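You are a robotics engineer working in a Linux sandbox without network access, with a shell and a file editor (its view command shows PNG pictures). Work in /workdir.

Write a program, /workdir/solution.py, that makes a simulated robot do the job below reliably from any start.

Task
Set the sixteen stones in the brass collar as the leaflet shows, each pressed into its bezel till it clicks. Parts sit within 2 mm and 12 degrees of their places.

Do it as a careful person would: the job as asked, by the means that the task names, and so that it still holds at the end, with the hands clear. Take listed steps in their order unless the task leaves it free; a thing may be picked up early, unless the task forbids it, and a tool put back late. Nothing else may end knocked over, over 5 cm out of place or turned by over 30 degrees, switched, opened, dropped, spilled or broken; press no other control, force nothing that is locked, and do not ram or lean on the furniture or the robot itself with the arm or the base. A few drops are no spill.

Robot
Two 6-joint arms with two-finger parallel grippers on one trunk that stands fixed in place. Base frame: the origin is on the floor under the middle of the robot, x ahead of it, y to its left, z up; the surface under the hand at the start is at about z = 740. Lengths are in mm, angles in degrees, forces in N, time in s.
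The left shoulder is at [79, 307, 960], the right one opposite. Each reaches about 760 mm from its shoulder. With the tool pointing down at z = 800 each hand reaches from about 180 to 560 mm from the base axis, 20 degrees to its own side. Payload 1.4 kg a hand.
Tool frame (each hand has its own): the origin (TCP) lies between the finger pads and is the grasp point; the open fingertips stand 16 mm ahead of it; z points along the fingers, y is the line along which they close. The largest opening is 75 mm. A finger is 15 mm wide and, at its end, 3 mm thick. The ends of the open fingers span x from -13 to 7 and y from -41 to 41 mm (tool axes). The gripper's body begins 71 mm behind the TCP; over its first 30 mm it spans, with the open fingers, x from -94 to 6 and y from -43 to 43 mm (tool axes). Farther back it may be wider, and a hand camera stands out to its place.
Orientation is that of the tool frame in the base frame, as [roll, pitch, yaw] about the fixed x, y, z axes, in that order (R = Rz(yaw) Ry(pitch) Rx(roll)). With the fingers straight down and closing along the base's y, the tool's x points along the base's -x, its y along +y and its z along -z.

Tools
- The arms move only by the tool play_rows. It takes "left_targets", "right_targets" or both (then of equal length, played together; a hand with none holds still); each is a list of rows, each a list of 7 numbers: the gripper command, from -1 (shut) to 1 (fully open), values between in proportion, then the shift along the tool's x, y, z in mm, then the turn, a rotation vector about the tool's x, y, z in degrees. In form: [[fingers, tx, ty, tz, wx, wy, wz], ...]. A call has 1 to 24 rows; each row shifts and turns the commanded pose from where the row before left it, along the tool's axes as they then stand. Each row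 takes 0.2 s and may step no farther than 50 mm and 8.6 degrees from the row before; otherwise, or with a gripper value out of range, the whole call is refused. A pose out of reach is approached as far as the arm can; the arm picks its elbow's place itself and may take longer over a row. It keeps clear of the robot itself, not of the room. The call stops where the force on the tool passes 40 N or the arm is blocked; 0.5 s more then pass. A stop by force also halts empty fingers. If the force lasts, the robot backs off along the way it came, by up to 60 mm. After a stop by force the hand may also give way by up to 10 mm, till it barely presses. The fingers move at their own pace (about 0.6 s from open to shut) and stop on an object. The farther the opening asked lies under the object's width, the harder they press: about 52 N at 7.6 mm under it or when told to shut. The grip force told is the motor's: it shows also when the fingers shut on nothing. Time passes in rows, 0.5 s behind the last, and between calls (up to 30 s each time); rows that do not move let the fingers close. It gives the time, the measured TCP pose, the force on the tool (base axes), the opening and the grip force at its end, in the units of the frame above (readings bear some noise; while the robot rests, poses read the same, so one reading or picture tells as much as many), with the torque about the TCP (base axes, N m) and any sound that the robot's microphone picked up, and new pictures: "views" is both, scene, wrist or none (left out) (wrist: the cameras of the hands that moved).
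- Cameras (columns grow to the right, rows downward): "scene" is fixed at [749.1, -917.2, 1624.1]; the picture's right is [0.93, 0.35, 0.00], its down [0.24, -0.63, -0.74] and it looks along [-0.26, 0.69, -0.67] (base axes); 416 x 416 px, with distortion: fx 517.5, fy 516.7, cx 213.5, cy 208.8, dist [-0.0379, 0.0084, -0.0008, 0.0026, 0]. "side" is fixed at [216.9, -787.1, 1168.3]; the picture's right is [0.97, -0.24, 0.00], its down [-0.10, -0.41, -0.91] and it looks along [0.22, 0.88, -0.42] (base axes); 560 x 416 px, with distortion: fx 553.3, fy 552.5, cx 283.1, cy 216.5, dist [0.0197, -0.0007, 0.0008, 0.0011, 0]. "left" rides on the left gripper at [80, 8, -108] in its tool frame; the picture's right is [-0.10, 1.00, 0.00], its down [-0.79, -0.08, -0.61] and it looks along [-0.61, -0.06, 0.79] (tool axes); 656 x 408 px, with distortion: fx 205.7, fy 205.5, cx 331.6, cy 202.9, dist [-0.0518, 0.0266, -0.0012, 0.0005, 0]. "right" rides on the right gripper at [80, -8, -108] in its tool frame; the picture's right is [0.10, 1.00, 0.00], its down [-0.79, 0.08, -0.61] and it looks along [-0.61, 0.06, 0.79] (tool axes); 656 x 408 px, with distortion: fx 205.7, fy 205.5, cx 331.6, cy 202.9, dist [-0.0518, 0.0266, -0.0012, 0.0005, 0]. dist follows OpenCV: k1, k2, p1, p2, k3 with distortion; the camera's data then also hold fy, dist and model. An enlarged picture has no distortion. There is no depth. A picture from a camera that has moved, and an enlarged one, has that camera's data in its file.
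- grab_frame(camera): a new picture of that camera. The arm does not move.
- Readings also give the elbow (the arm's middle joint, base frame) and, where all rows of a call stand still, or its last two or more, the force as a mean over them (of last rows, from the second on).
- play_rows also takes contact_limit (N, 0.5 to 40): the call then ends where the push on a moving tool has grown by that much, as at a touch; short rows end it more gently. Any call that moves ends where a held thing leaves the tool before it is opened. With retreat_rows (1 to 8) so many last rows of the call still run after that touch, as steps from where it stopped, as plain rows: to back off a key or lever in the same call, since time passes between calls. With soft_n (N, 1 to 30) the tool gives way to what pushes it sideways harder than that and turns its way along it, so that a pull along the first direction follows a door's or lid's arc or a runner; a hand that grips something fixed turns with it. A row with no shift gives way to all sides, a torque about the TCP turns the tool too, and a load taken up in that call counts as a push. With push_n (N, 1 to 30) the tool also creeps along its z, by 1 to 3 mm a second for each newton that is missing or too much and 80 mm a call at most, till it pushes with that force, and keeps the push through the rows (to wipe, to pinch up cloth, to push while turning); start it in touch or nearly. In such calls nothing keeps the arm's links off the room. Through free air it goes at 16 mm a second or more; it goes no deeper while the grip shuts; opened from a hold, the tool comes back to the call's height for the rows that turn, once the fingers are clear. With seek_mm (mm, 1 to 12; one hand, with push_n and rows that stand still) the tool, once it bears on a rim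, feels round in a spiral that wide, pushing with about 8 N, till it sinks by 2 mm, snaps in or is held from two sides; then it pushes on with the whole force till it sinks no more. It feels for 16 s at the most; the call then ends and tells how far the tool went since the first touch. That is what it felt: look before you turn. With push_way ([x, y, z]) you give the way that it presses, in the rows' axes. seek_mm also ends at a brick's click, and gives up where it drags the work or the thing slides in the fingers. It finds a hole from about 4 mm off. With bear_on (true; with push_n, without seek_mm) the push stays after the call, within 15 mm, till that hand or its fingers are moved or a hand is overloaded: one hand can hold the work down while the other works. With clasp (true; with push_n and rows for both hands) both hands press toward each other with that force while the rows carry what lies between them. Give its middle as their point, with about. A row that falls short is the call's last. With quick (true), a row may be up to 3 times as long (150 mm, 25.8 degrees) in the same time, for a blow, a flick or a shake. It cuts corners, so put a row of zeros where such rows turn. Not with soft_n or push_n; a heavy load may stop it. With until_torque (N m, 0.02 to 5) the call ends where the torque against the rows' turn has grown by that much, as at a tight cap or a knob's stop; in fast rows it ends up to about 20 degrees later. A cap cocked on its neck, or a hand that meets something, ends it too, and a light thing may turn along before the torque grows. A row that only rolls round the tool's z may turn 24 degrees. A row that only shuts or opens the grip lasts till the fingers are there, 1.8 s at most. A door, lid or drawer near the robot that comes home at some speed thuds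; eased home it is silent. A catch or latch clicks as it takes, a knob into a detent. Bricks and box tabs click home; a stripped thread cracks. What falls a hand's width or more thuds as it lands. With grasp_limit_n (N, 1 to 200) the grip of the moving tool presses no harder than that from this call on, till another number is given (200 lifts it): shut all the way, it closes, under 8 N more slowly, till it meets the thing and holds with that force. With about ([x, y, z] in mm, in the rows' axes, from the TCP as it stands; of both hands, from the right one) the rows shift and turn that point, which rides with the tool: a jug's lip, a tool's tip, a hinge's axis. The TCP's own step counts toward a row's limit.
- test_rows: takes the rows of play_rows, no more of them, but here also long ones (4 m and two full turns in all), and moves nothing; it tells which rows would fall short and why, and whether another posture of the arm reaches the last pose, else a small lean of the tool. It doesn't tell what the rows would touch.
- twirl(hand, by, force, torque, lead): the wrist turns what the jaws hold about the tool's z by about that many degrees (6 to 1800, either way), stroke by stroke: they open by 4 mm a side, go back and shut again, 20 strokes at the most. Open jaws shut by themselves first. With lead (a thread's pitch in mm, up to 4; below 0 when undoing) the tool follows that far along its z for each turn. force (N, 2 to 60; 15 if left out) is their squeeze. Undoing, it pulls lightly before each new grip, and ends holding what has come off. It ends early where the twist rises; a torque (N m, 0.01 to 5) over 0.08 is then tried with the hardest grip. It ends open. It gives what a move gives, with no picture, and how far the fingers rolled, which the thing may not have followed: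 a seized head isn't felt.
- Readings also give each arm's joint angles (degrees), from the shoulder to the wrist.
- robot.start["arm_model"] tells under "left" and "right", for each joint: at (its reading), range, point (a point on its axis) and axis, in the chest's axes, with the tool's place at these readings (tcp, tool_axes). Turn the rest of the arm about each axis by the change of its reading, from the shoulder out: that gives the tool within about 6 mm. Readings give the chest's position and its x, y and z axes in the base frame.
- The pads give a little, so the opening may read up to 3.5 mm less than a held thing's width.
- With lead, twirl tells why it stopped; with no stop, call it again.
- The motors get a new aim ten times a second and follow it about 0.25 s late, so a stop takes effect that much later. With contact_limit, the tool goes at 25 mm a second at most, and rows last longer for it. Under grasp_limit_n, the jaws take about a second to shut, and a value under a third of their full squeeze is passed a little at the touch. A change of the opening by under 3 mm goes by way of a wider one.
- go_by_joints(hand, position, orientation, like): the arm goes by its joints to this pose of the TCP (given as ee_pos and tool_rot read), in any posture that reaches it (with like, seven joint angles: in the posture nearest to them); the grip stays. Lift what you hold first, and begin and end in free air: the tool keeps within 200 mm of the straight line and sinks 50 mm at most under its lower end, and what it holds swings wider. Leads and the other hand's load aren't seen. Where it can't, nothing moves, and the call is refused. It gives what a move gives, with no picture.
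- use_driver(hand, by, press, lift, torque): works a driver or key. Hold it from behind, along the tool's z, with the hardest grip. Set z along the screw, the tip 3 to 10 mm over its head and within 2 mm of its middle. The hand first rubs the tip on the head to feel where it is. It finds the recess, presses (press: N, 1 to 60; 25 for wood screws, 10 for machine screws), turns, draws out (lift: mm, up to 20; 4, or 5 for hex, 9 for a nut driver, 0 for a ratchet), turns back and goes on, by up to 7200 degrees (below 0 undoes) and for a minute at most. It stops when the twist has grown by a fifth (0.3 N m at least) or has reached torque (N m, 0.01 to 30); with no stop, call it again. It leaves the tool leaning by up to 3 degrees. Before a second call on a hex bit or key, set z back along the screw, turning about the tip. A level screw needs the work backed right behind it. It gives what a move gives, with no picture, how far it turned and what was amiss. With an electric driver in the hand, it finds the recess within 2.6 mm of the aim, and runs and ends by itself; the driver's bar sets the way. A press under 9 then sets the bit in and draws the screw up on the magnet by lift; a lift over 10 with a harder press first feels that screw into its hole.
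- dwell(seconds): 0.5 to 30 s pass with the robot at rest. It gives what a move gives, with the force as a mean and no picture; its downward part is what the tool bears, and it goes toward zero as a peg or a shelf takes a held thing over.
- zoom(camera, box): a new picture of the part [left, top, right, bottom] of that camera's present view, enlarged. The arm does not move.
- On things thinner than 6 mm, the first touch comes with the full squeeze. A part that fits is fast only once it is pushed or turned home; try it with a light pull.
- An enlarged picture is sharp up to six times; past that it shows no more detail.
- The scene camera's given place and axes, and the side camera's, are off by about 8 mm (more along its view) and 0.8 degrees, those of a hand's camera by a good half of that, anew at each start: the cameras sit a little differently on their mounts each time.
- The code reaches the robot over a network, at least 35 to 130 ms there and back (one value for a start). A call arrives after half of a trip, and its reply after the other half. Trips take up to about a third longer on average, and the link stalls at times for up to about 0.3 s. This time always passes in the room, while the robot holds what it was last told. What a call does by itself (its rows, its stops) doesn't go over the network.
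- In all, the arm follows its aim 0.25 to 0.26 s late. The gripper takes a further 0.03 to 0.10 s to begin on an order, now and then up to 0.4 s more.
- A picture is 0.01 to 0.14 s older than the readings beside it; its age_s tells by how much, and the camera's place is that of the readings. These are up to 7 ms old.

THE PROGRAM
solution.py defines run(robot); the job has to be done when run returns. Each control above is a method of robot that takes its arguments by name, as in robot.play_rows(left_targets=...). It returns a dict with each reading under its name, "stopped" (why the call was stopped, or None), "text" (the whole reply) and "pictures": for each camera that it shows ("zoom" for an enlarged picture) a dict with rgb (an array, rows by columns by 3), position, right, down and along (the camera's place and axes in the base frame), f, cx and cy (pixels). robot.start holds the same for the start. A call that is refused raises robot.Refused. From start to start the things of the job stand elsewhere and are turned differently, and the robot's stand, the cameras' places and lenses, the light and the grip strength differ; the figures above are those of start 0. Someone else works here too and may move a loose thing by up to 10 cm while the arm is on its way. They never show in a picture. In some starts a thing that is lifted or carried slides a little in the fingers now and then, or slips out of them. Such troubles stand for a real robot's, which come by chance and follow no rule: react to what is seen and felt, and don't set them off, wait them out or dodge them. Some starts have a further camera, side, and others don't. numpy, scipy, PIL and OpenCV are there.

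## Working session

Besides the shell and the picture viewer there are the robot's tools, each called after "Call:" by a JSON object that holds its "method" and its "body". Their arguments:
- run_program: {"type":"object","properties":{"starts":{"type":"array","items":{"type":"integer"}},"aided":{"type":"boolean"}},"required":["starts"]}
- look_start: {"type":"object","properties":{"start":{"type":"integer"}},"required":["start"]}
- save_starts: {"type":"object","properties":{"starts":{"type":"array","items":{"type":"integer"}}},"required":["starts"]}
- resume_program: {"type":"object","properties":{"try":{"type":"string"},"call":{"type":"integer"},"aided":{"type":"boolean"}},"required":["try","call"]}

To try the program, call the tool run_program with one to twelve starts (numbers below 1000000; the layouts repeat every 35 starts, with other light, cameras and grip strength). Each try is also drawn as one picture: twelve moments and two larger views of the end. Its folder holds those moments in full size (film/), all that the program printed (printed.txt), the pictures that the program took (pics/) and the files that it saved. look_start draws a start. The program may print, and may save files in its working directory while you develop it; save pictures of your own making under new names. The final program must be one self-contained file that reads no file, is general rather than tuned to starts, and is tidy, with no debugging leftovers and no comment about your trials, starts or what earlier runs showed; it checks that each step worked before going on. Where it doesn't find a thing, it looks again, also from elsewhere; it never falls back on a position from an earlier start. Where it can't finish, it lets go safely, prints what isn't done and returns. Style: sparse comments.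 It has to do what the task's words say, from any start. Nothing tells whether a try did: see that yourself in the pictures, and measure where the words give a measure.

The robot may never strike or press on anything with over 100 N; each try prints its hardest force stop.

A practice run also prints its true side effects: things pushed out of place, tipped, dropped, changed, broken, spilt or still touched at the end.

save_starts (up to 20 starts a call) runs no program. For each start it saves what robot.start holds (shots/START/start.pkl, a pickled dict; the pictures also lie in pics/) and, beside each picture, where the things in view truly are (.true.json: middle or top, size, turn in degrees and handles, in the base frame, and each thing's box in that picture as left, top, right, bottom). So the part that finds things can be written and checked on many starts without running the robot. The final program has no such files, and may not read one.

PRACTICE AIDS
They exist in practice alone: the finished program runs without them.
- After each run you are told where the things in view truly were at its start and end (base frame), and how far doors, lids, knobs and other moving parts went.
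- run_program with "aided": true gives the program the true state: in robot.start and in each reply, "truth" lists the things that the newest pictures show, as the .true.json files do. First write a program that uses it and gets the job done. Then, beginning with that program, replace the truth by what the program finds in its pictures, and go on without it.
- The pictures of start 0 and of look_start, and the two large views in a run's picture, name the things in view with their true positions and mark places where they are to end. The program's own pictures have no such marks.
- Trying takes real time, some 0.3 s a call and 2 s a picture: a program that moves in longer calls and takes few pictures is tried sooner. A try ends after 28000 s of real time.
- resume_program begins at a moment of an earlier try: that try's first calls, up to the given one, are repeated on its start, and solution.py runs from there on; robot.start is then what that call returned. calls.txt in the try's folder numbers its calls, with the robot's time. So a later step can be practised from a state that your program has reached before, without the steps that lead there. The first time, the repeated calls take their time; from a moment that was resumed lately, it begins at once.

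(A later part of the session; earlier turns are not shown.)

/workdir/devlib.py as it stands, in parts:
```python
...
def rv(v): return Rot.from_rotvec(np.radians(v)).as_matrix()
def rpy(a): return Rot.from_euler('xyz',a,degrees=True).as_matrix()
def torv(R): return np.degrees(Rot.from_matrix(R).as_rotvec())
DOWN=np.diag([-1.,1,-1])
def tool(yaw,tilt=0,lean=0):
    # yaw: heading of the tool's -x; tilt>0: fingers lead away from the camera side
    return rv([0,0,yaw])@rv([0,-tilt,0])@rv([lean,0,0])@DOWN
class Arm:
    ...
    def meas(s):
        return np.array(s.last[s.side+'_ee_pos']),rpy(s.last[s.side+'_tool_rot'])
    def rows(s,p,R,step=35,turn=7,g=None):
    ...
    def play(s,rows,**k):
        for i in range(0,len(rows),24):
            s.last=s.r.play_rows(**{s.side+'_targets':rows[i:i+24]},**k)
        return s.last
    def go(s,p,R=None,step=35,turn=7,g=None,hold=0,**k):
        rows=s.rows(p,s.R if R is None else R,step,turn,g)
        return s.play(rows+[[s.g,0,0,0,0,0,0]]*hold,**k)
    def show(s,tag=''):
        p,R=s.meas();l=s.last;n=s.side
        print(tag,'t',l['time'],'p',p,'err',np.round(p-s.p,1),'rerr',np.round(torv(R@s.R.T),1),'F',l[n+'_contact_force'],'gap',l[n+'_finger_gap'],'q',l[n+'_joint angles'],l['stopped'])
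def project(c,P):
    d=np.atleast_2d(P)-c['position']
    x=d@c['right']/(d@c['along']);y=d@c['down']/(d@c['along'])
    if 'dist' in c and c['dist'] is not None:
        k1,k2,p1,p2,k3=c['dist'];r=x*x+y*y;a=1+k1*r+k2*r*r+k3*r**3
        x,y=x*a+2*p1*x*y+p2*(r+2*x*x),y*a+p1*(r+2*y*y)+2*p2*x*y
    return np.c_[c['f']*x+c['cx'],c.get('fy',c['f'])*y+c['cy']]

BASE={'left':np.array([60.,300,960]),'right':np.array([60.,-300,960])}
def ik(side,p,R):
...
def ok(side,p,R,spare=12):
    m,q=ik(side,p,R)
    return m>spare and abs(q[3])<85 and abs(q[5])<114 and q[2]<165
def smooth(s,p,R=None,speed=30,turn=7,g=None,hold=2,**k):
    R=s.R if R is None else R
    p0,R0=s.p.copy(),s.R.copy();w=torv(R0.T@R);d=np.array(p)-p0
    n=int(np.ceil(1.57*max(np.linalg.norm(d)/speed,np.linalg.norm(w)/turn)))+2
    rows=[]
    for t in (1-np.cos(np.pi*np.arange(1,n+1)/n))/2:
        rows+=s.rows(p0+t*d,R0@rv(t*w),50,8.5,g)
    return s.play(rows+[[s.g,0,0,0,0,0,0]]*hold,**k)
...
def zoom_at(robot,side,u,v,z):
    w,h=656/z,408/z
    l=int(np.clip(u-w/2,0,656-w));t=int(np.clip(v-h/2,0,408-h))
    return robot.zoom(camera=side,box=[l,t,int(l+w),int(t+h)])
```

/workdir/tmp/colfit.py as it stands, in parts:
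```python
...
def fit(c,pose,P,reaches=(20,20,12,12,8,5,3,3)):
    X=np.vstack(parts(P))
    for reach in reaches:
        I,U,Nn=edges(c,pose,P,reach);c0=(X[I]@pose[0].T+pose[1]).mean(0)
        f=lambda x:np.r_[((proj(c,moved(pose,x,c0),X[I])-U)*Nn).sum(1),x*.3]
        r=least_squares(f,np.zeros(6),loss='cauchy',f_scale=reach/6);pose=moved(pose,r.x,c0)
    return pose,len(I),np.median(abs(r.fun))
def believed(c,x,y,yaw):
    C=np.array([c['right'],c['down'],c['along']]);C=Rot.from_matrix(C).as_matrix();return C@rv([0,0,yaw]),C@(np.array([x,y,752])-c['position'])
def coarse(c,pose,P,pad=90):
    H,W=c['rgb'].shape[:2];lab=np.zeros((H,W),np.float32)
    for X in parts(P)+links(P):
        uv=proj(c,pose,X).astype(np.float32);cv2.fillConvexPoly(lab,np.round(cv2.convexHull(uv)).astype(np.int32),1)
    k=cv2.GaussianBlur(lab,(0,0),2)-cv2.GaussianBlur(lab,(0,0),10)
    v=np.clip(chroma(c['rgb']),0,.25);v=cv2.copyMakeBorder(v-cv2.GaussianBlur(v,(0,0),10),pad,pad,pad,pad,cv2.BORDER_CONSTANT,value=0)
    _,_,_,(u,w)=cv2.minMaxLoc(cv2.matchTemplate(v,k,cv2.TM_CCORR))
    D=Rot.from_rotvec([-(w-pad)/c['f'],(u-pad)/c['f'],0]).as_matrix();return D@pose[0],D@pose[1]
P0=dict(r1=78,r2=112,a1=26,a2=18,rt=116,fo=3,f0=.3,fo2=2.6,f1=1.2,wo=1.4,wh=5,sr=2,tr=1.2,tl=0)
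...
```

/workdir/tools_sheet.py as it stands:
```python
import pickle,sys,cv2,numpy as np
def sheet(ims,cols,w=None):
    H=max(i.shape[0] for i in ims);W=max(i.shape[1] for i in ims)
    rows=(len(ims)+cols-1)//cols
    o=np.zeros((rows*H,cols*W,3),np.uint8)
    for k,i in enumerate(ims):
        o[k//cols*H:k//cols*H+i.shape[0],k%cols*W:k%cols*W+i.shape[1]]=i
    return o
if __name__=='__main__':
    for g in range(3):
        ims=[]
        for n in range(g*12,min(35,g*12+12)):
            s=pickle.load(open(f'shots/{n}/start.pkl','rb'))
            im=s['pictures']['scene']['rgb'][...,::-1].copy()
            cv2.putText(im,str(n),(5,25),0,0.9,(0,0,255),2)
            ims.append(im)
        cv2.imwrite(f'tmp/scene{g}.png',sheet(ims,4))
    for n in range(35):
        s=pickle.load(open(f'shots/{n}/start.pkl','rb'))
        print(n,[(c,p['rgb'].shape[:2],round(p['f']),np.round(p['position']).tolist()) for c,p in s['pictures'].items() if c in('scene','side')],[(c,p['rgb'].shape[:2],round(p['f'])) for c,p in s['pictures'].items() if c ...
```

View /workdir/tmp/a.png

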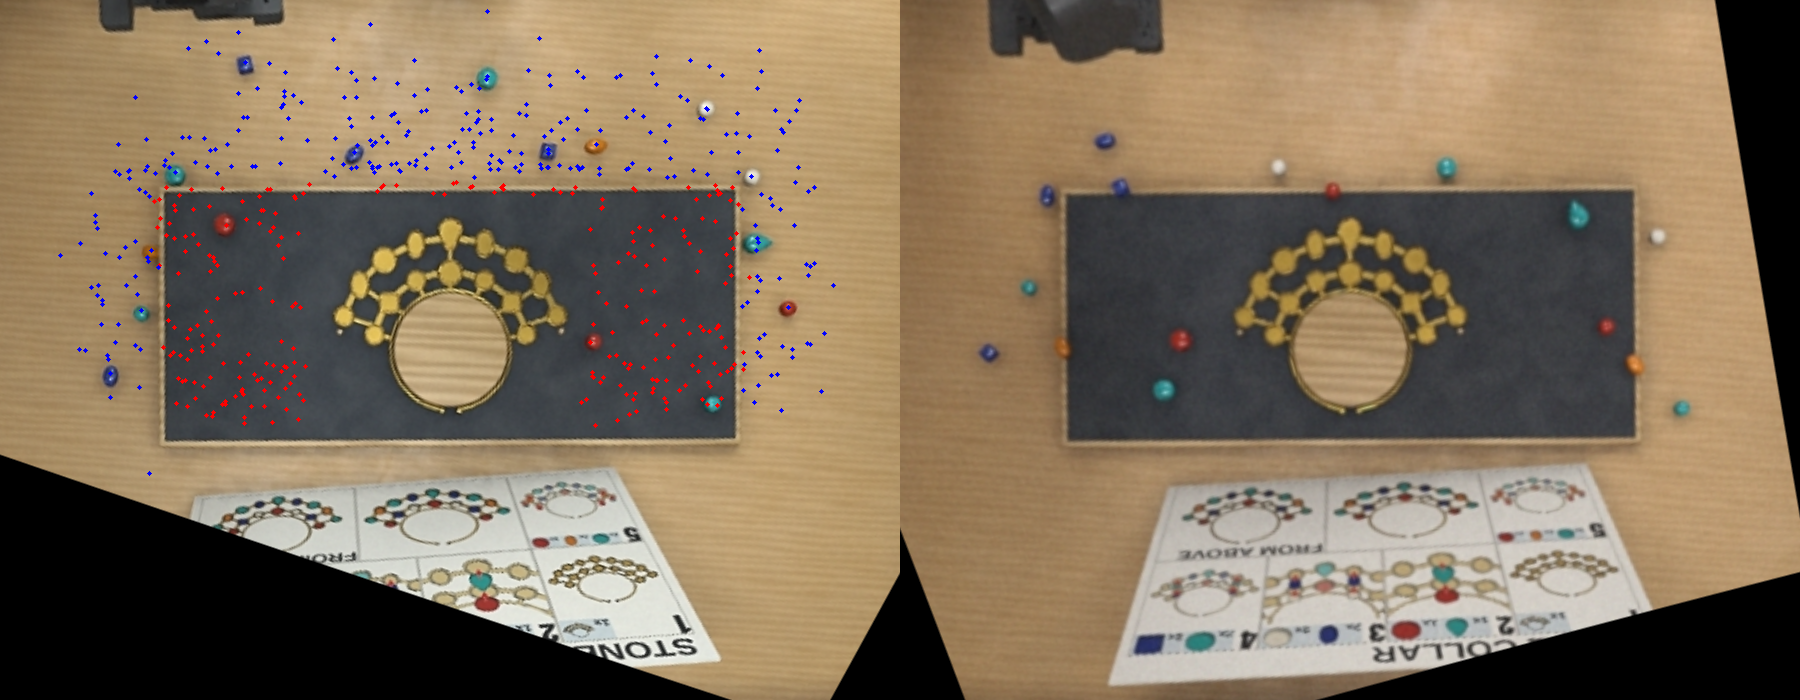

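```bash
cd /workdir; cat >> devlib.py <<'E'

def fk(side,q):
    a,sh,el,wp,yaw,roll=np.radians(q);bend=el-np.radians(13.75);pitch=np.pi-sh-el-wp
    r=20+264*np.sin(sh)+252.2*np.sin(sh+bend)+74.1*np.sin(pitch);h=264*np.cos(sh)+252.2*np.cos(sh+bend)-74.1*np.cos(pitch)
    R=rv([0,0,q[0]])@rv([0,-np.degrees(pitch),0])@rv([q[4],0,0])@DOWN@rv([0,0,q[5]])
    return BASE[side]+[r*np.cos(a),r*np.sin(a),h]+R@[44.0,0,166.0],R
def jgo(s,p,R,hold=3,g=None,**k):
    q0=ik(s.side,s.p,s.R)[1];q1=ik(s.side,p,R)[1];p0=s.p.copy()
    P=[fk(s.side,q0+(q1-q0)*t) for t in np.linspace(0,1,21)]
    L=sum(max(np.linalg.norm(a[0]-b[0])/40,np.linalg.norm(torv(a[1].T@b[1]))/8) for a,b in zip(P,P[1:]));n=int(L*1.6)+3;rows=[]
    for t in (1-np.cos(np.pi*np.arange(1,n+1)/n))/2:
        a,b=fk(s.side,q0+(q1-q0)*t);a[2]=max(a[2],p0[2]+(p[2]-p0[2])*t);rows+=s.rows(a,b,50,8.5,g)
    r=s.play(rows+[[s.g,0,0,0,0,0,0]]*hold,**k)
    if 'out of reach' in r['text'] or r['stopped']:
        print([x for x in r['text'].split('\n') if 'reach' in x],r['stopped']);s.p,s.R=s.meas()
    return r
Arm.jgo=jgo
def camera_now(robot,a):
    p,R=a.meas()
    c=dict(robot.start['pictures'][a.side]);p0=np.array(robot.start[a.side+'_ee_pos']);R0=rpy(robot.start[a.side+'_tool_rot'])
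    T=R@R0.T;c['position']=p+T@(c['position']-p0)
    for k in('right','down','along'):c[k]=T@c[k]
    return c
E
cat > tmp/far.py <<'E'
import sys; sys.path.insert(0,'/workdir')
from devlib import *
import json,glob
print(fk('left',ik('left',[400,100,800],tool(40,20))[1])[0])
o=[]
for n in range(35):
    th={}
    for f in glob.glob(f'shots/{n}/pics/*.true.json'):
        for t in json.load(open(f))['things']: th[(t['name'],tuple(t['centre']))]=t
    for t in th.values():
        r=min(np.linalg.norm((t['centre']-b)[:2]) for b in BASE.values())
        if r>610 and 'stone' in t['name']:o.append((round(r),n,t['name'][:-6],t['tilt']))
print(sorted(o)[::-1])
for rel in (100,110,120,130,140):
  print(rel,[(tilt,max([r for r in range(150,800,5) if ok('left',[60+r,300,770],tool(rel,tilt),6)]+[0])) for tilt in (-45,-40,-30,-20,-10)])
E
python3 tmp/far.py
cat > solution.py <<'E'
import sys; sys.path.insert(0,'/workdir')
from devlib import *
def run(robot):
    A={s:Arm(robot,s) for s in('left','right')}
    n=[n for n in range(35) if pickle.load(open(f'/workdir/shots/{n}/start.pkl','rb'))['left_ee_pos']==robot.start['left_ee_pos']][0]
    cx,cy,_=pickle.load(open('/workdir/data/collars.pkl','rb'))[n]
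    log=[];rng=np.random.default_rng(n)
    def snap(a,P,z,tag):
        u,v=project(camera_now(robot,a),P)[0] if len(P)==3 else P
        r=zoom_at(robot,a.side,u,v,z)
        log.append(dict(tag=tag,side=a.side,pic=r['pictures']['zoom'],read={k:v for k,v in a.last.items() if k not in('pictures','truth')},cmd=(a.p,a.R)))
    park={'left':[270,450,880],'right':[270,-450,880]}
    for s,a in A.items(): a.jgo(park[s],tool(0))
    for s,a in A.items():
        sg=1 if s=='left' else -1
        a.jgo([260,sg*330,870],tool(0,-15))
        for g in (1,-.2,-1):
            a.go(a.p,g=g,hold=5);snap(a,(331,190),5,'finger')
        C=np.array([cx-90,cy,756.]);k=0
        while k<14:
            R=tool(rng.uniform(-110,110)-sg*25,rng.uniform(-25,35));p=C+[rng.uniform(-150,20),rng.uniform(-120,120)+sg*40,rng.uniform(50,110)]
            if not ok(s,p,R,8) or p[1]*sg<-60: continue
            cam=p+R@[80,0,-108];d=R.T@(C-cam);al=np.array([-.61,0,.79]);dn=np.array([-.79,0,-.61])
            if d@al<60 or not -.6<d@dn/(d@al)<.1 or abs(d[1]/(d@al))>.9 or cam[2]<840: continue
            k+=1;a.jgo(p,R,hold=4);snap(a,C,float(np.clip(d@al/75,1.5,4)),'pose')
        for tilt in range(10,45,3):
            R=tool(-sg*25,tilt);p=C+[-20,sg*10,45]
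            if ok(s,p,R,20) and ok(s,p-[0,0,15],R,20):break
        a.jgo(p,R,hold=4);snap(a,C,3,'fine')
        for d in ([2,0,0],[2,0,0],[-2,0,0],[-2,0,0],[0,2,0],[0,2,0],[0,-2,0],[0,-2,0],[0,0,-5],[0,0,-10],[0,0,4],[0,0,4]):
            a.go(a.p+d,hold=1);snap(a,C,3,'fine')
        a.jgo(a.p+[0,0,40],a.R);a.jgo(park[s],tool(0))
    pickle.dump(log,open(f'/workdir/data/kin{n}.pkl','wb'))
E
```

```text
[400. 100. 800.]
[(728, 9, 'large round teal', 0), (703, 9, 'oval blue', 0), (677, 4, 'small round teal', 0), (669, 1, 'small round teal', 0), (662, 24, 'small round white', 0), (658, 9, 'square blue', 0), (656, 4, 'small round white', 164), (650, 30, 'oval orange', 0), (649, 20, 'square blue', 0), (644, 17, 'square blue', 0), (642, 9, 'teardrop teal', 34), (633, 20, 'oval blue', 0), (631, 25, 'large round teal', 0), (629, 30, 'square blue', 0), (626, 34, 'square blue', 0), (625, 22, 'large round red', 0), (624, 29, 'square blue', 0), (618, 28, 'large round red', 0), (618, 25, 'small round white', 0), (616, 22, 'oval blue', 0), (613, 25, 'oval blue', 0), (613, 24, 'oval orange', 0), (613, 23, 'square blue', 0), (612, 24, 'small round teal', 0), (610, 20, 'oval blue', 0)]
100 [(-45, 525), (-40, 530), (-30, 535), (-20, 535), (-10, 535)]
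110 [(-45, 565), (-40, 565), (-30, 565), (-20, 555), (-10, 550)]
120 [(-45, 605), (-40, 600), (-30, 590), (-20, 580), (-10, 565)]
130 [(-45, 365), (-40, 365), (-30, 345), (-20, 300), (-10, 235)]
140 [(-45, 260), (-40, 255), (-30, 0), (-20, 0), (-10, 0)]
```

Call:
{"method": "run_program", "body": {"starts": [0,5,24]}}

```text
start 0: the program ran to its end; ended at 217 s after 136 calls; force stops 0; side effects: none; picture: runs/008_start0/film.png
truly, at the start (base frame, mm): small round red stone middle [421.0, 13.0, 758.0], turned 63.0 degrees; square blue stone middle [355.0, -68.0, 746.0], turned 75.0 degrees; small round white stone middle [605.0, 203.0, 758.0], turned -115.0 degrees; large round red stone middle [349.0, 38.0, 746.0], turned -17.0 degrees; square blue stone middle [427.0, -249.0, 758.0], turned -64.0 degrees; small round red stone middle [427.0, 63.0, 758.0], turned 106.0 degrees; small round teal stone middle [445.0, 162.0, 758.0], turned -143.0 degrees; oval orange stone middle [374.0, 309.0, 746.0], turned -115.0 degrees; large round teal stone middle [368.0, -202.0, 746.0], turned 43.0 degrees; oval blue stone middle [641.0, -264.0, 758.0], turned 10.0 degrees; teardrop teal stone middle [492.0, 286.0, 758.0], turned -89.0 degrees; oval blue stone middle [466.0, -343.0, 746.0], turned -30.0 degrees; large round teal stone middle [540.0, 307.0, 746.0], turned -95.0 degrees; oval orange stone middle [600.0, -200.0, 758.0], turned 159.0 degrees; small round teal stone middle [523.0, -342.0, 746.0], turned -74.0 degrees; brass collar middle [550.0, 5.0, 754.0], turned -90.0 degrees
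truly, at the end (base frame, mm): small round red stone middle [421.0, 13.0, 758.0], turned 63.0 degrees; square blue stone middle [355.0, -68.0, 746.0], turned 75.0 degrees; small round white stone middle [605.0, 203.0, 758.0], turned -115.0 degrees; large round red stone middle [349.0, 38.0, 746.0], turned -17.0 degrees; square blue stone middle [427.0, -249.0, 758.0], turned -64.0 degrees; small round red stone middle [427.0, 63.0, 758.0], turned 106.0 degrees; small round teal stone middle [445.0, 162.0, 758.0], turned -143.0 degrees; oval orange stone middle [374.0, 309.0, 746.0], turned -115.0 degrees; large round teal stone middle [368.0, -202.0, 746.0], turned 43.0 degrees; oval blue stone middle [641.0, -264.0, 758.0], turned 10.0 degrees; teardrop teal stone middle [492.0, 286.0, 758.0], turned -89.0 degrees; oval blue stone middle [466.0, -343.0, 746.0], turned -30.0 degrees; large round teal stone middle [540.0, 307.0, 746.0], turned -95.0 degrees; oval orange stone middle [600.0, -200.0, 758.0], turned 159.0 degrees; small round teal stone middle [523.0, -342.0, 746.0], turned -74.0 degrees

start 5: the program ran to its end; ended at 235 s after 140 calls; force stops 0; side effects: none; picture: runs/008_start5/film.png
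truly, at the start (base frame, mm): small round red stone middle [628.0, 156.0, 758.0], turned 94.0 degrees; square blue stone middle [595.0, -388.0, 746.0], turned 120.0 degrees; small round white stone middle [512.0, 261.0, 746.0], turned -99.0 degrees; large round red stone middle [489.0, -391.0, 746.0], turned -57.0 degrees; small round white stone middle [309.0, 156.0, 746.0], turned -141.0 degrees; square blue stone middle [616.0, -311.0, 758.0], turned 120.0 degrees; small round red stone middle [487.0, 204.0, 758.0], turned 63.0 degrees; small round teal stone middle [405.0, 153.0, 746.0], turned 124.0 degrees; oval orange stone middle [591.0, 120.0, 758.0], turned 28.0 degrees; large round teal stone middle [354.0, -208.0, 746.0], turned -141.0 degrees; oval blue stone middle [648.0, -283.0, 758.0], turned 11.0 degrees; teardrop teal stone middle [607.0, 231.0, 758.0], turned -81.0 degrees; oval blue stone middle [333.0, -361.0, 746.0], turned 154.0 degrees; large round teal stone middle [440.0, 242.0, 758.0], turned -64.0 degrees; oval orange stone middle [471.0, -330.0, 758.0], turned 152.0 degrees; small round teal stone middle [563.0, -322.0, 758.0], turned -100.0 degrees
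truly, at the end (base frame, mm): small round red stone middle [628.0, 156.0, 758.0], turned 94.0 degrees; square blue stone middle [595.0, -388.0, 746.0], turned 120.0 degrees; small round white stone middle [512.0, 261.0, 746.0], turned -99.0 degrees; large round red stone middle [489.0, -391.0, 746.0], turned -57.0 degrees; small round white stone middle [309.0, 156.0, 746.0], turned -141.0 degrees; square blue stone middle [616.0, -311.0, 758.0], turned 120.0 degrees; small round red stone middle [487.0, 204.0, 758.0], turned 63.0 degrees; small round teal stone middle [405.0, 153.0, 746.0], turned 124.0 degrees; oval orange stone middle [591.0, 120.0, 758.0], turned 28.0 degrees; large round teal stone middle [354.0, -208.0, 746.0], turned -141.0 degrees; oval blue stone middle [648.0, -283.0, 758.0], turned 11.0 degrees; teardrop teal stone middle [607.0, 231.0, 758.0], turned -81.0 degrees; oval blue stone middle [333.0, -361.0, 746.0], turned 154.0 degrees; large round teal stone middle [440.0, 242.0, 758.0], turned -64.0 degrees; oval orange stone middle [471.0, -330.0, 758.0], turned 152.0 degrees; small round teal stone middle [563.0, -322.0, 758.0], turned -100.0 degrees

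start 24: the program ran to its end; ended at 230 s after 139 calls; force stops 0; side effects: none; picture: runs/008_start24/film.png
truly, at the start (base frame, mm): small round red stone middle [368.0, -87.0, 746.0], turned 24.0 degrees; square blue stone middle [381.0, -129.0, 746.0], turned 58.0 degrees; small round white stone middle [689.0, 93.0, 758.0], turned -113.0 degrees; large round red stone middle [422.0, -368.0, 746.0], turned -94.0 degrees; small round white stone middle [361.0, 93.0, 746.0], turned -32.0 degrees; square blue stone middle [631.0, -318.0, 758.0], turned -159.0 degrees; small round red stone middle [451.0, -72.0, 746.0], turned 126.0 degrees; small round teal stone middle [652.0, 300.0, 746.0], turned 17.0 degrees; oval orange stone middle [457.0, 3.0, 747.0], turned 128.0 degrees; large round teal stone middle [554.0, -354.0, 746.0], turned 60.0 degrees; oval blue stone middle [313.0, -245.0, 746.0], turned 177.0 degrees; teardrop teal stone middle [299.0, 4.0, 746.0], turned -74.0 degrees; oval blue stone middle [442.0, 62.0, 747.0], turned -12.0 degrees; large round teal stone middle [637.0, 182.0, 758.0], turned -179.0 degrees; oval orange stone middle [665.0, -202.0, 758.0], turned 22.0 degrees; small round teal stone middle [670.0, -250.0, 758.0], turned 46.0 degrees
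truly, at the end (base frame, mm): small round red stone middle [368.0, -87.0, 746.0], turned 24.0 degrees; square blue stone middle [381.0, -129.0, 746.0], turned 58.0 degrees; small round white stone middle [689.0, 93.0, 758.0], turned -113.0 degrees; large round red stone middle [422.0, -368.0, 746.0], turned -94.0 degrees; small round white stone middle [361.0, 93.0, 746.0], turned -32.0 degrees; square blue stone middle [631.0, -318.0, 758.0], turned -159.0 degrees; small round red stone middle [451.0, -72.0, 746.0], turned 126.0 degrees; small round teal stone middle [652.0, 300.0, 746.0], turned 17.0 degrees; oval orange stone middle [457.0, 3.0, 747.0], turned 128.0 degrees; large round teal stone middle [554.0, -354.0, 746.0], turned 60.0 degrees; oval blue stone middle [313.0, -245.0, 746.0], turned 177.0 degrees; teardrop teal stone middle [299.0, 4.0, 746.0], turned -74.0 degrees; oval blue stone middle [442.0, 62.0, 747.0], turned -12.0 degrees; large round teal stone middle [637.0, 182.0, 758.0], turned -179.0 degrees; oval orange stone middle [665.0, -202.0, 758.0], turned 22.0 degrees; small round teal stone middle [670.0, -250.0, 758.0], turned 46.0 degrees
```

```bash
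cd /workdir; cat > tmp/kin.py <<'E'
import sys; sys.path.insert(0,'/workdir/tmp')
from colfit import *
from tools_sheet import sheet
P=dict(P0,fo=3.2,f0=.5,wo=1.2,sr=2.3,tr=2,tl=0)
col=pickle.load(open('data/collars.pkl','rb'))
for n in (0,5,24):
    L=pickle.load(open(f'data/kin{n}.pkl','rb'));cx,cy,_=col[n];prev=None
    for l in L:
        if l['tag']=='finger':continue
        c=l['pic'];C=Rot.from_matrix(np.array([c['right'],c['down'],c['along']])).as_matrix()
        try: pose,k,e=fit(c,coarse(c,believed(c,cx,cy,0),P,int(c['f']*.15)),P)
        except Exception: continue
        l['fit']=(pose,k,e)
        if l['tag']=='fine' and n!=24 and l['side']=='left':
            s=l['side'];p=np.array(l['read'][s+'_ee_pos']);R=rpy(l['read'][s+'_tool_rot']);tip=C@(p+R[:,2]*16-c['position']) if prev is None else tip
            tt=pose[0].T@(tip-pose[1]);rd=c['position']+C.T@tip
            if prev is None: prev=(tt,rd,l['cmd'][0])
            print(n,k,round(e,2),'cmd',np.round(l['cmd'][0]-prev[2]),'read',np.round(rd-prev[1],1),'true',np.round(tt-prev[0],1),'rot',np.round(torv(pose[0].T@C),1))
    pickle.dump(L,open(f'data/kin{n}.pkl','wb'))
    if n==0:
        cv2.imwrite('tmp/a.png',sheet([l['pic']['rgb'][...,::-1] for l in L if l['tag']=='finger'],3))
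E
python3 tmp/kin.py
```

```text
0 487 0.44 cmd [0. 0. 0.] read [0. 0. 0.] true [0. 0. 0.] rot [3.  2.4 3.4]
0 480 0.42 cmd [2. 0. 0.] read [ 1.2  0.3 -1.7] true [ 1.3  0.1 -1.9] rot [3.  2.6 3.4]
0 491 0.44 cmd [4. 0. 0.] read [ 2.7  0.  -0.8] true [ 2.9 -0.4 -0.7] rot [3.  2.5 3.4]
0 479 0.43 cmd [2. 0. 0.] read [ 0.6  1.1 -4.7] true [ 0.4  1.3 -5.2] rot [3.  2.5 3.4]
0 473 0.45 cmd [0. 0. 0.] read [-2.1  2.5 -6.1] true [-2.2  3.  -6.8] rot [3.  2.5 3.4]
0 475 0.43 cmd [0. 2. 0.] read [-2.7  3.2 -5.2] true [-2.9  3.5 -5.6] rot [3.1 2.4 3.4]
0 480 0.46 cmd [0. 4. 0.] read [-2.1  5.7 -5.4] true [-2.3  5.4 -5.7] rot [3.  2.5 3.4]
0 485 0.47 cmd [0. 2. 0.] read [-1.8  4.3 -3.9] true [-1.3  4.8 -4.1] rot [3.  2.5 3.4]
0 493 0.48 cmd [0. 0. 0.] read [ 0.   2.3 -0. ] true [ 1.   3.3 -0.1] rot [3.  2.4 3.5]
0 493 0.45 cmd [ 0.  0. -5.] read [ 0.6  1.3 -2.6] true [ 1.7  2.7 -2.7] rot [2.9 2.4 3.6]
0 480 0.44 cmd [  0.   0. -15.] read [ -0.1   1.3 -13.3] true [  1.    3.1 -13.5] rot [3.  2.4 3.6]
0 480 0.42 cmd [  0.   0. -11.] read [ -1.2   2.4 -13. ] true [ -0.1   3.8 -13.3] rot [3.  2.5 3.5]
0 476 0.46 cmd [ 0.  0. -7.] read [ -2.    1.7 -10.5] true [ -0.6   4.1 -11.3] rot [3.  2.5 3.6]
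5 453 0.42 cmd [0. 0. 0.] read [0. 0. 0.] true [0. 0. 0.] rot [ 0.2  1.6 -1.5]
5 455 0.42 cmd [2. 0. 0.] read [ 2.  -0.8  0.8] true [ 1.7 -1.1  1.1] rot [ 0.2  1.6 -1.6]
5 453 0.42 cmd [4. 0. 0.] read [ 3.5 -1.   1.2] true [ 3.3 -1.7  1.3] rot [ 0.2  1.7 -1.6]
5 452 0.43 cmd [2. 0. 0.] read [ 2.6 -0.1 -0.8] true [ 2.1 -0.7 -1.1] rot [ 0.2  1.7 -1.6]
5 438 0.4 cmd [0. 0. 0.] read [-0.   1.  -4.8] true [-0.1  1.1 -4.9] rot [ 0.2  1.7 -1.5]
5 439 0.41 cmd [0. 2. 0.] read [-1.5  2.8 -5.1] true [-1.7  2.6 -5.1] rot [ 0.2  1.7 -1.5]
5 446 0.42 cmd [0. 4. 0.] read [-0.7  3.9 -5.2] true [-1.4  3.4 -5.3] rot [ 0.2  1.7 -1.5]
5 446 0.43 cmd [0. 2. 0.] read [-1.   3.5 -5.3] true [-1.4  3.4 -5.3] rot [ 0.2  1.6 -1.5]
5 458 0.44 cmd [0. 0. 0.] read [-0.3  1.1 -2.3] true [ 0.4  1.9 -2.2] rot [ 0.2  1.7 -1.4]
5 458 0.4 cmd [ 0.  0. -5.] read [ 0.5  0.1 -2.7] true [ 1.5  1.1 -2.6] rot [ 0.2  1.7 -1.4]
5 426 0.44 cmd [  0.   0. -15.] read [  1.7  -0.2 -13.3] true [  2.2   0.5 -13.3] rot [ 0.2  1.6 -1.4]
5 418 0.43 cmd [  0.   0. -11.] read [  1.3   1.5 -13.7] true [  1.1   1.3 -14.2] rot [ 0.3  1.6 -1.5]
5 418 0.42 cmd [ 0.  0. -7.] read [ -0.6   1.6 -13.9] true [ -0.3   2.4 -14.3] rot [ 0.2  1.7 -1.4]
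```

View /workdir/tmp/a.png

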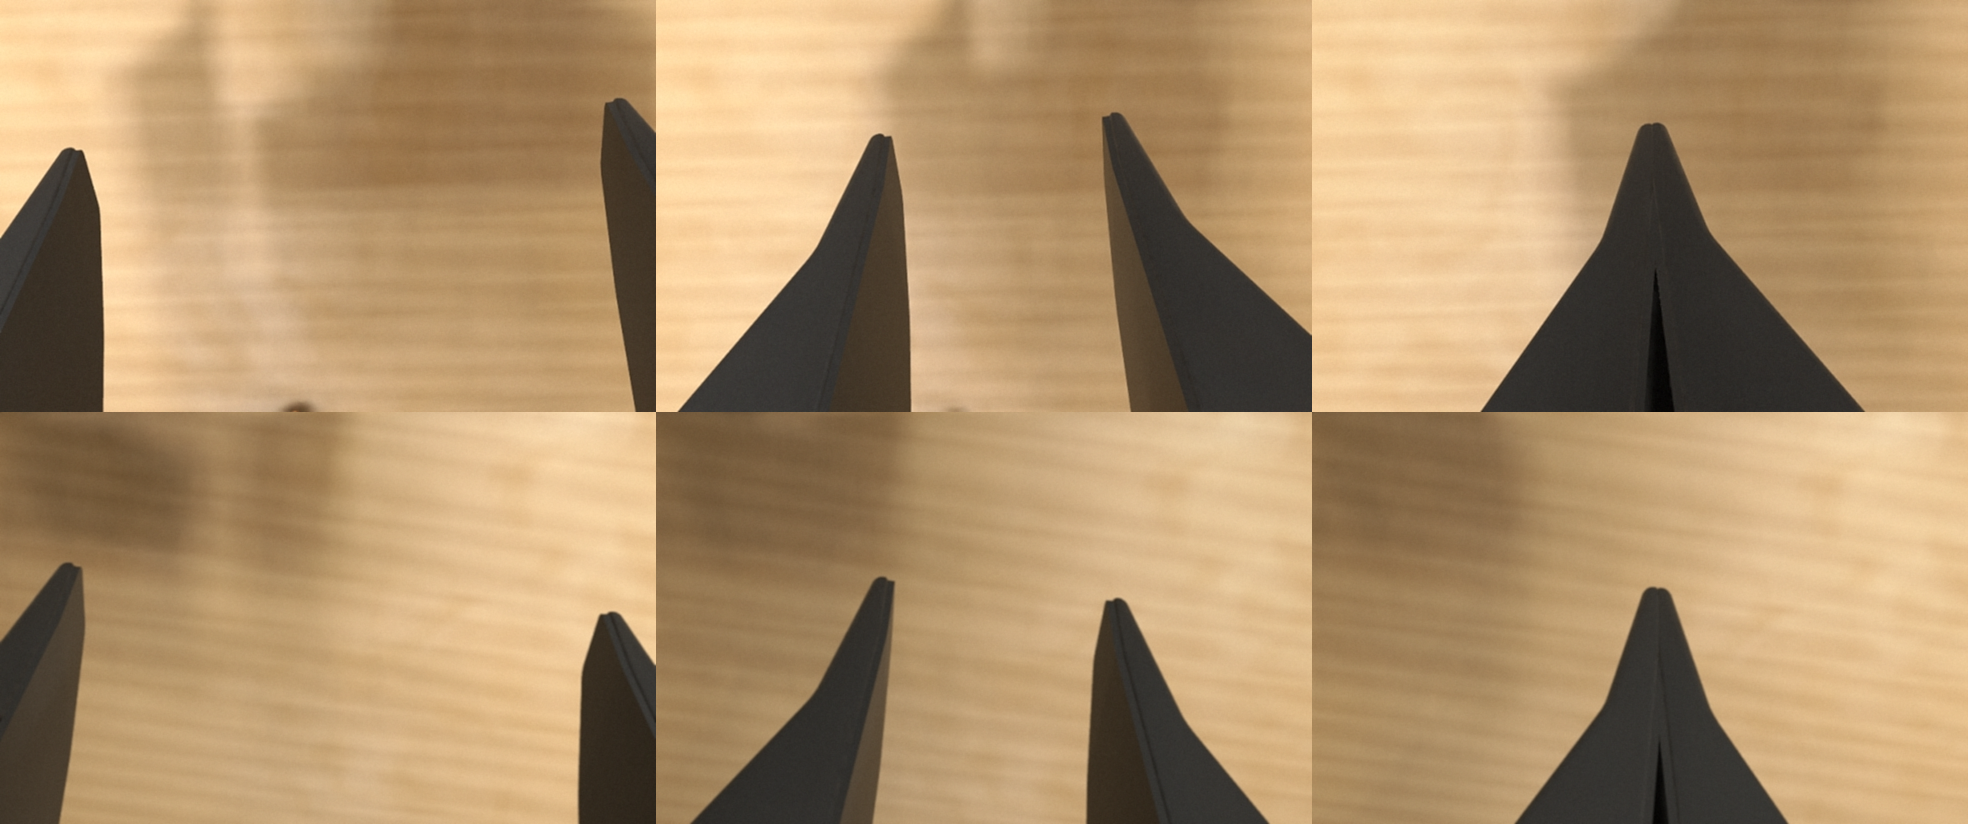

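```bash
cd /workdir; cat > tmp/kin2.py <<'E'
import sys; sys.path.insert(0,'/workdir/tmp')
from colfit import *
np.set_printoptions(suppress=True,linewidth=200)
col=pickle.load(open('data/collars.pkl','rb'))
def camR(c): return Rot.from_matrix(np.array([c['right'],c['down'],c['along']]).T).as_matrix()
for n in (0,5,24):
    L=pickle.load(open(f'data/kin{n}.pkl','rb'));st=pickle.load(open(f'shots/{n}/start.pkl','rb'));cx,cy,_=col[n]
    for s in('left','right'):
        m=st['arm_model'][s];R0=Rot.from_matrix(np.array(m['tool_axes']).T).as_matrix();c=st['pictures'][s]
        R0=rpy(st[s+'_tool_rot'])
        MR=R0.T@camR(c);Mt=R0.T@(c['position']-st[s+'_ee_pos'])
        D=[]
        for l in L:
            if l['side']!=s or 'fit' not in l: continue
            c=l['pic'];R=camR(c)@MR.T;p=c['position']-R@Mt;q=ik(s,p,R)[1];qc=ik(s,*l['cmd'])[1]
            if n==0 and s=='left' : print(l['tag'],np.round(qc,1),np.round(q-qc,2),l['fit'][1],round(l['fit'][2],2))
            if l['fit'][1]>120 and l['fit'][2]<.55 and (l['tag']=='pose' or not any(d[2]=='fine' for d in D)): D.append((q,l['fit'][0],l['tag']))
        def model(x,q,kind):
            dq=x[:6].copy()
            if kind>1:
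                sh=np.sin(np.radians(q[1]));el=np.sin(np.radians(q[1]+q[2]-13.75));wr=np.sin(np.radians(q[1]+q[2]+q[3]))
                dq[1]+=x[12]*sh;dq[2]+=x[13]*el;dq[3]+=x[14]*wr
            p,R=fk(s,q+dq);return p+R@(Mt+x[6:9])-np.array([cx,cy,752])-np.r_[x[9:11],0],R@MR@rv(x[15:18])
        for kind in(1,2):
            def f(x,pr=1):
                o=[]
                for q,(R,t),_ in D:
                    C,Q=model(x,q,kind);tip=MR.T@([7,0,16]-Mt)
                    o+=[rv([0,0,-x[11]])@(C+Q@tip)-R.T@(tip-t),2*torv(rv([0,0,-x[11]])@Q@R)]
                return np.concatenate(o+[x*pr/np.array([3]*6+[4]*3+[3,3,.3,1,1,1,.4,.4,.4])])
            r=least_squares(f,np.zeros(18),loss='soft_l1');e=r.fun[:-18].reshape(-1,6)/[1,1,1,2,2,2]
            print(n,s,len(D),kind,np.round(r.x,1),'rms',np.round(np.sqrt((e**2).mean(0)),2))
E
python3 tmp/kin2.py
```

```text
pose [-28.9  51.1  56.9  73.   11.4 -94.8] [ 0.3  -0.22  0.08 -0.03 -0.3   0.37] 367 0.49
pose [-34.4  45.2  75.8  45.7 -23.4  59.2] [ 0.1   0.02  0.22 -0.    0.43 -0.08] 484 0.33
pose [-39.7  45.9  76.7  57.7  17.5  89. ] [ 0.31 -0.51  0.22  0.05 -0.38 -0.11] 491 0.56
pose [-21.   36.8  90.8  21.3 -16.4  25. ] [-0.25  0.19  0.03  0.15  0.53  0.32] 573 0.39
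pose [-24.4  18.8 119.5  14.1  13.8 -24.4] [ 0.03  0.28 -0.23  0.12 -0.21  0.23] 574 0.31
pose [-17.7  50.7  64.3  53.8  -4.9  23.3] [-0.13 -0.59  0.36 -0.18  0.21 -0.23] 559 0.4
pose [-22.3  41.4  81.8  53.9   3.9 -53.9] [ 0.09  0.25 -0.21  0.17 -0.17  0.2 ] 493 0.4
pose [-30.5  13.2 135.4   0.9   4.2  -7.1] [ 0.06  0.12 -0.16  0.33  0.05 -0.45] 325 0.31
pose [-43.1  38.2  91.1  27.9 -17.2  35.2] [ 0.15 -0.55  0.55 -0.12  0.38 -0.06] 423 0.27
pose [-28.1  58.3  52.6  61.4   3.1 -21.8] [-0.3  -0.33  0.24 -0.18 -0.17  0.35] 560 0.39
pose [-17.8  28.8 104.7  24.7 -10.4  24.3] [-0.36  0.17  0.05  0.17  0.47 -0.53] 482 0.37
pose [-20.5  62.4  45.   74.4 -22.3 -85.3] [ 0.18  0.27 -1.    0.45  0.31  0.25] 315 1.05
pose [-34.3  18.5 126.7  14.9  25.1 -49.4] [-0.19  0.58 -0.49  0.54  0.01 -0.57] 453 0.24
pose [-41.5  29.  100.2  17.3 -10.   14.7] [ 0.01 -0.52  0.88 -0.3   0.66 -0.55] 491 0.31
fine [-33.6  62.9  48.9  58.3   1.5  -8.4] [-0.29 -0.61  0.76 -0.68 -0.21  0.14] 487 0.44
fine [-33.4  63.5  47.7  58.9   1.5  -8.3] [-0.32 -0.64  1.2  -0.98 -0.18  0.05] 480 0.42
fine [-33.3  64.2  46.4  59.5   1.4  -8.2] [-0.37 -0.93  1.58 -1.11 -0.15 -0.07] 491 0.44
fine [-33.4  63.5  47.7  58.9   1.5  -8.3] [-0.28 -0.1   0.85 -0.71 -0.17  0.03] 479 0.43
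fine [-33.6  62.9  48.9  58.3   1.5  -8.4] [-0.18  0.07  0.83 -0.53 -0.2   0.13] 473 0.45
fine [-33.4  62.5  49.7  57.9   1.5  -8.3] [-0.34  0.04  0.7  -0.4  -0.18 -0.06] 475 0.43
fine [-33.2  62.1  50.5  57.6   1.4  -8.1] [-0.27  0.12  0.59 -0.37 -0.14 -0.14] 480 0.46
fine [-33.4  62.5  49.7  57.9   1.5  -8.3] [-0.19 -0.31  1.05 -0.61 -0.16 -0.01] 485 0.47
fine [-33.6  62.9  48.9  58.3   1.5  -8.4] [-0.07 -0.78  1.09 -0.66 -0.21  0.13] 493 0.48
fine [-33.6  63.2  49.5  57.4   1.5  -8.4] [-0.13 -0.81  0.61 -0.32 -0.2   0.06] 493 0.45
fine [-33.6  63.8  50.6  55.7   1.5  -8.4] [-0.16 -0.87  0.87 -0.43 -0.2  -0.03] 480 0.44
fine [-33.6  63.5  50.2  56.4   1.5  -8.4] [-0.13 -0.64  1.29 -0.76 -0.2  -0.01] 480 0.42
fine [-33.6  63.3  49.7  57.1   1.5  -8.4] [-0.25 -0.49  1.33 -0.85 -0.17 -0.06] 476 0.46
0 left 13 1 [  0.1  -0.1   0.8   2.9   1.4  -3.6  -0.4  -2.7  -7.  -14.8  -1.2   0.4   0.    0.   -0.   -0.1   0.3   0.2] rms [0.67 0.65 0.51 0.14 0.17 0.18]
0 left 13 2 [  0.1  -0.6   1.3   3.    1.4  -3.6   0.   -2.7  -5.7 -15.7  -1.1   0.4   0.4  -0.4   0.2  -0.1   0.3   0.2] rms [0.63 0.65 0.45 0.14 0.16 0.18]
0 right 14 1 [ 0.9 -0.1  0.6 -1.3 -1.9 -0.5  5.3 -0.6 -3.5 -0.4 -3.6  0.2 -0.  -0.   0.  -0.  -0.2 -0.2] rms [0.79 0.76 0.48 0.18 0.14 0.19]
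0 right 14 2 [ 0.9 -0.3  0.5 -1.2 -2.  -0.5  5.3 -0.5 -2.3 -0.2 -3.5  0.3  0.1 -0.1  0.7 -0.  -0.2 -0.1] rms [0.61 0.77 0.5  0.13 0.17 0.19]
5 left 15 1 [ 0.4  0.   0.8 -0.1 -1.   1.3  0.5  0.6 -4.9 -3.5  0.7  0.1  0.   0.   0.   0.5 -0.1 -0.1] rms [0.53 0.73 0.77 0.13 0.19 0.14]
5 left 15 2 [ 0.4 -0.3  0.6 -0.1 -1.   1.3  0.6  0.7 -3.6 -3.5  0.9  0.1  0.2  0.1  0.7  0.4 -0.1 -0.1] rms [0.49 0.58 0.79 0.12 0.13 0.14]
5 right 14 1 [-1.   0.4  0.5  1.4  1.2 -0.1 -4.5  3.4  0.3 -6.1  0.4 -0.2  0.   0.  -0.   0.1  0.1  0. ] rms [0.56 0.92 0.8  0.21 0.26 0.17]
5 right 14 2 [-0.9  0.1  0.8  1.4  1.2 -0.1 -4.5  3.4  0.6 -6.7  0.3 -0.2  0.2 -0.1  0.   0.1  0.1  0. ] rms [0.58 0.89 0.79 0.21 0.24 0.17]
24 left 15 1 [-0.2 -0.4  0.7  1.8  2.3 -0.9  0.4  5.6  2.2 -5.9  0.6  0.1  0.   0.  -0.  -0.3  0.3  0.1] rms [0.47 0.76 0.8  0.12 0.13 0.13]
24 left 15 2 [-0.3 -1.   0.9  1.8  2.3 -0.9  0.7  5.6  3.5 -6.6  0.5  0.1  0.5 -0.   0.7 -0.3  0.3  0.1] rms [0.35 0.49 0.74 0.14 0.14 0.13]
24 right 13 1 [ 0.2 -0.3  0.4 -2.2 -0.5  2.1  4.3 -3.5 -3.8  8.2 -0.3  0.2  0.   0.   0.  -0.1 -0.   0.1] rms [0.5  0.63 0.7  0.11 0.13 0.16]
24 right 13 2 [ 0.3 -0.7  0.4 -2.2 -0.5  2.1  4.3 -3.4 -2.9  7.6 -0.3  0.2  0.4  0.1  0.5 -0.2  0.   0.1] rms [0.4  0.6  0.64 0.12 0.13 0.16]
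```

```bash
cd /workdir; cat > solution.py <<'E'
import sys; sys.path.insert(0,'/workdir')
from devlib import *
np.set_printoptions(suppress=True,linewidth=200)
def run(robot):
    log=open('log.txt','w')
    def P(*a): print(*a,file=log,flush=True)
    if abs(robot.start['pictures']['scene']['position'][0]-311)<3:
        c=robot.start['pictures']['scene'];u,v=project(c,np.array(robot.start['left_ee_pos'])+[20,0,80])[0]
        robot.zoom(camera='scene',box=[int(u-115),int(v-115),int(u+115),int(v+115)])
        u,v=project(c,np.array(robot.start['left_ee_pos'])+[10,0,10])[0]
        robot.zoom(camera='scene',box=[int(u-45),int(v-45),int(u+45),int(v+45)])
    a=Arm(robot,'left');b=Arm(robot,'right');b.jgo([270,-450,880],tool(0))
    rng=np.random.default_rng(0)
    Q=lambda:ik('left',*a.meas())[1]
    for p0,R0 in(([510,60,810],tool(-25,20)),([370,330,810],tool(0,0))):
        a.jgo(p0,R0);q0=ik('left',a.p,a.R)[1];sg=np.array([1,1,-1,1,1,1])
        for rep in range(2):
            m=[]
            for k in(2,0,-2,0):
                a.smooth(*fk('left',q0+sg*k),hold=0);m.append(Q())
            d=(m[1]-m[3])*sg/2;P('d',np.round(d,2),'mid',np.round((m[1]+m[3])/2-q0,2))
        lag=-d*-1*sg*1.0
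        for gain,slow in((1,3),(.85,3),(.85,1)):
          errs=[]
          for t in range(8):
            pt=np.array(p0)+rng.uniform(-2.5,2.5,3);qt=ik('left',pt,R0)[1];e=[]
            for it in range(3):
                q=Q();dq=qt-q;new=np.where(abs(dq)>.04,np.sign(dq)*d*gain,lag*.5)
                a.p,a.R=fk('left',q+lag);rows=[]
                for s in np.linspace(0,1,slow+1)[1:]: rows+=a.rows(*fk('left',q+dq*s+new))
                a.play(rows);q2=Q();lag=np.clip(qt+new-q2,-d,d);e.append(a.meas()[0]-pt)
                if t<2 and gain==1:P('   dq',np.round(dq,2),'got',np.round(q2-q,2))
            errs.append(e)
          P(gain,slow,'rms',np.round(np.sqrt((np.array(errs)**2).mean(0)),2).tolist())
        if p0[0]>500:a.jgo(a.p+[0,0,50],a.R)
    a.jgo([300,420,790],tool(0,0))
    for i in range(22):
        a.go(a.p+[0,0,-2.5]);a.show(f'{a.p[2]:.1f}') if 0 else P(np.round(a.p,1),a.meas()[0],a.last['left_contact_force'])
    a.go(a.p+[0,0,45]);r=a.go(a.p+[0,0,-50],step=4,contact_limit=5);P(r['text'][:260]);
    r=a.play([[1,0,0,0,0,0,0]]*2);P(r['left_ee_pos'],r['left_mean force'])
    r=a.play([[1,0,0,0,0,0,0]]*8,push_n=6);P(r['text'][:260],r['text'][-200:])
    r=a.play([[1,0,0,0,0,0,0]]*2);P(r['left_ee_pos'],r['left_mean force'])
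    r=a.play([[1,0,0,-10,0,0,0]]*2);P(r['left_ee_pos'])
E
```

```text
(no output)
```

Call:
{"method": "run_program", "body": {"starts": [4,5]}}

```text
start 4: the program ran to its end; ended at 221 s after 196 calls; force stops 0; side effects: none; picture: runs/009_start4/film.png
truly, at the start (base frame, mm): small round red stone middle [429.0, 55.0, 746.0], turned 104.0 degrees; square blue stone middle [508.0, -277.0, 746.0], turned -112.0 degrees; small round white stone middle [615.0, 343.0, 758.0], turned -72.0 degrees; large round red stone middle [431.0, -168.0, 746.0], turned 179.0 degrees; small round white stone middle [713.0, 365.0, 746.0], turned 90.0 degrees; square blue stone middle [505.0, -237.0, 747.0], turned 13.0 degrees; small round red stone middle [507.0, 92.0, 746.0], turned 137.0 degrees; small round teal stone middle [732.0, 220.0, 758.0], turned -143.0 degrees; oval orange stone middle [537.0, 196.0, 758.0], turned -177.0 degrees; large round teal stone middle [527.0, -136.0, 758.0], turned 55.0 degrees; oval blue stone middle [572.0, -213.0, 758.0], turned 178.0 degrees; teardrop teal stone middle [408.0, 122.0, 746.0], turned 95.0 degrees; oval blue stone middle [362.0, -36.0, 746.0], turned 16.0 degrees; large round teal stone middle [536.0, 364.0, 746.0], turned -152.0 degrees; oval orange stone middle [505.0, 142.0, 746.0], turned -172.0 degrees; small round teal stone middle [625.0, -315.0, 746.0], turned 20.0 degrees
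truly, at the end (base frame, mm): small round red stone middle [429.0, 55.0, 746.0], turned 104.0 degrees; square blue stone middle [508.0, -277.0, 746.0], turned -112.0 degrees; small round white stone middle [615.0, 343.0, 758.0], turned -72.0 degrees; large round red stone middle [431.0, -168.0, 746.0], turned 179.0 degrees; small round white stone middle [713.0, 365.0, 746.0], turned 90.0 degrees; square blue stone middle [505.0, -237.0, 747.0], turned 13.0 degrees; small round red stone middle [507.0, 92.0, 746.0], turned 137.0 degrees; small round teal stone middle [732.0, 220.0, 758.0], turned -143.0 degrees; oval orange stone middle [537.0, 196.0, 758.0], turned -177.0 degrees; large round teal stone middle [527.0, -136.0, 758.0], turned 55.0 degrees; oval blue stone middle [572.0, -213.0, 758.0], turned 178.0 degrees; teardrop teal stone middle [408.0, 122.0, 746.0], turned 95.0 degrees; oval blue stone middle [362.0, -36.0, 746.0], turned 16.0 degrees; large round teal stone middle [536.0, 364.0, 746.0], turned -152.0 degrees; oval orange stone middle [505.0, 142.0, 746.0], turned -172.0 degrees; small round teal stone middle [625.0, -315.0, 746.0], turned 20.0 degrees

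start 5: the program ran to its end; ended at 222 s after 193 calls; force stops 0; side effects: none; picture: runs/009_start5/film.png
truly, at the start (base frame, mm): small round red stone middle [628.0, 156.0, 758.0], turned 94.0 degrees; square blue stone middle [595.0, -388.0, 746.0], turned 120.0 degrees; small round white stone middle [512.0, 261.0, 746.0], turned -99.0 degrees; large round red stone middle [489.0, -391.0, 746.0], turned -57.0 degrees; small round white stone middle [309.0, 156.0, 746.0], turned -141.0 degrees; square blue stone middle [616.0, -311.0, 758.0], turned 120.0 degrees; small round red stone middle [487.0, 204.0, 758.0], turned 63.0 degrees; small round teal stone middle [405.0, 153.0, 746.0], turned 124.0 degrees; oval orange stone middle [591.0, 120.0, 758.0], turned 28.0 degrees; large round teal stone middle [354.0, -208.0, 746.0], turned -141.0 degrees; oval blue stone middle [648.0, -283.0, 758.0], turned 11.0 degrees; teardrop teal stone middle [607.0, 231.0, 758.0], turned -81.0 degrees; oval blue stone middle [333.0, -361.0, 746.0], turned 154.0 degrees; large round teal stone middle [440.0, 242.0, 758.0], turned -64.0 degrees; oval orange stone middle [471.0, -330.0, 758.0], turned 152.0 degrees; small round teal stone middle [563.0, -322.0, 758.0], turned -100.0 degrees
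truly, at the end (base frame, mm): small round red stone middle [628.0, 156.0, 758.0], turned 94.0 degrees; square blue stone middle [595.0, -388.0, 746.0], turned 120.0 degrees; small round white stone middle [512.0, 261.0, 746.0], turned -99.0 degrees; large round red stone middle [489.0, -391.0, 746.0], turned -57.0 degrees; small round white stone middle [309.0, 156.0, 746.0], turned -141.0 degrees; square blue stone middle [616.0, -311.0, 758.0], turned 120.0 degrees; small round red stone middle [487.0, 204.0, 758.0], turned 63.0 degrees; small round teal stone middle [405.0, 153.0, 746.0], turned 124.0 degrees; oval orange stone middle [591.0, 120.0, 758.0], turned 28.0 degrees; large round teal stone middle [354.0, -208.0, 746.0], turned -141.0 degrees; oval blue stone middle [648.0, -283.0, 758.0], turned 11.0 degrees; teardrop teal stone middle [607.0, 231.0, 758.0], turned -81.0 degrees; oval blue stone middle [333.0, -361.0, 746.0], turned 154.0 degrees; large round teal stone middle [440.0, 242.0, 758.0], turned -64.0 degrees; oval orange stone middle [471.0, -330.0, 758.0], turned 152.0 degrees; small round teal stone middle [563.0, -322.0, 758.0], turned -100.0 degrees
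```

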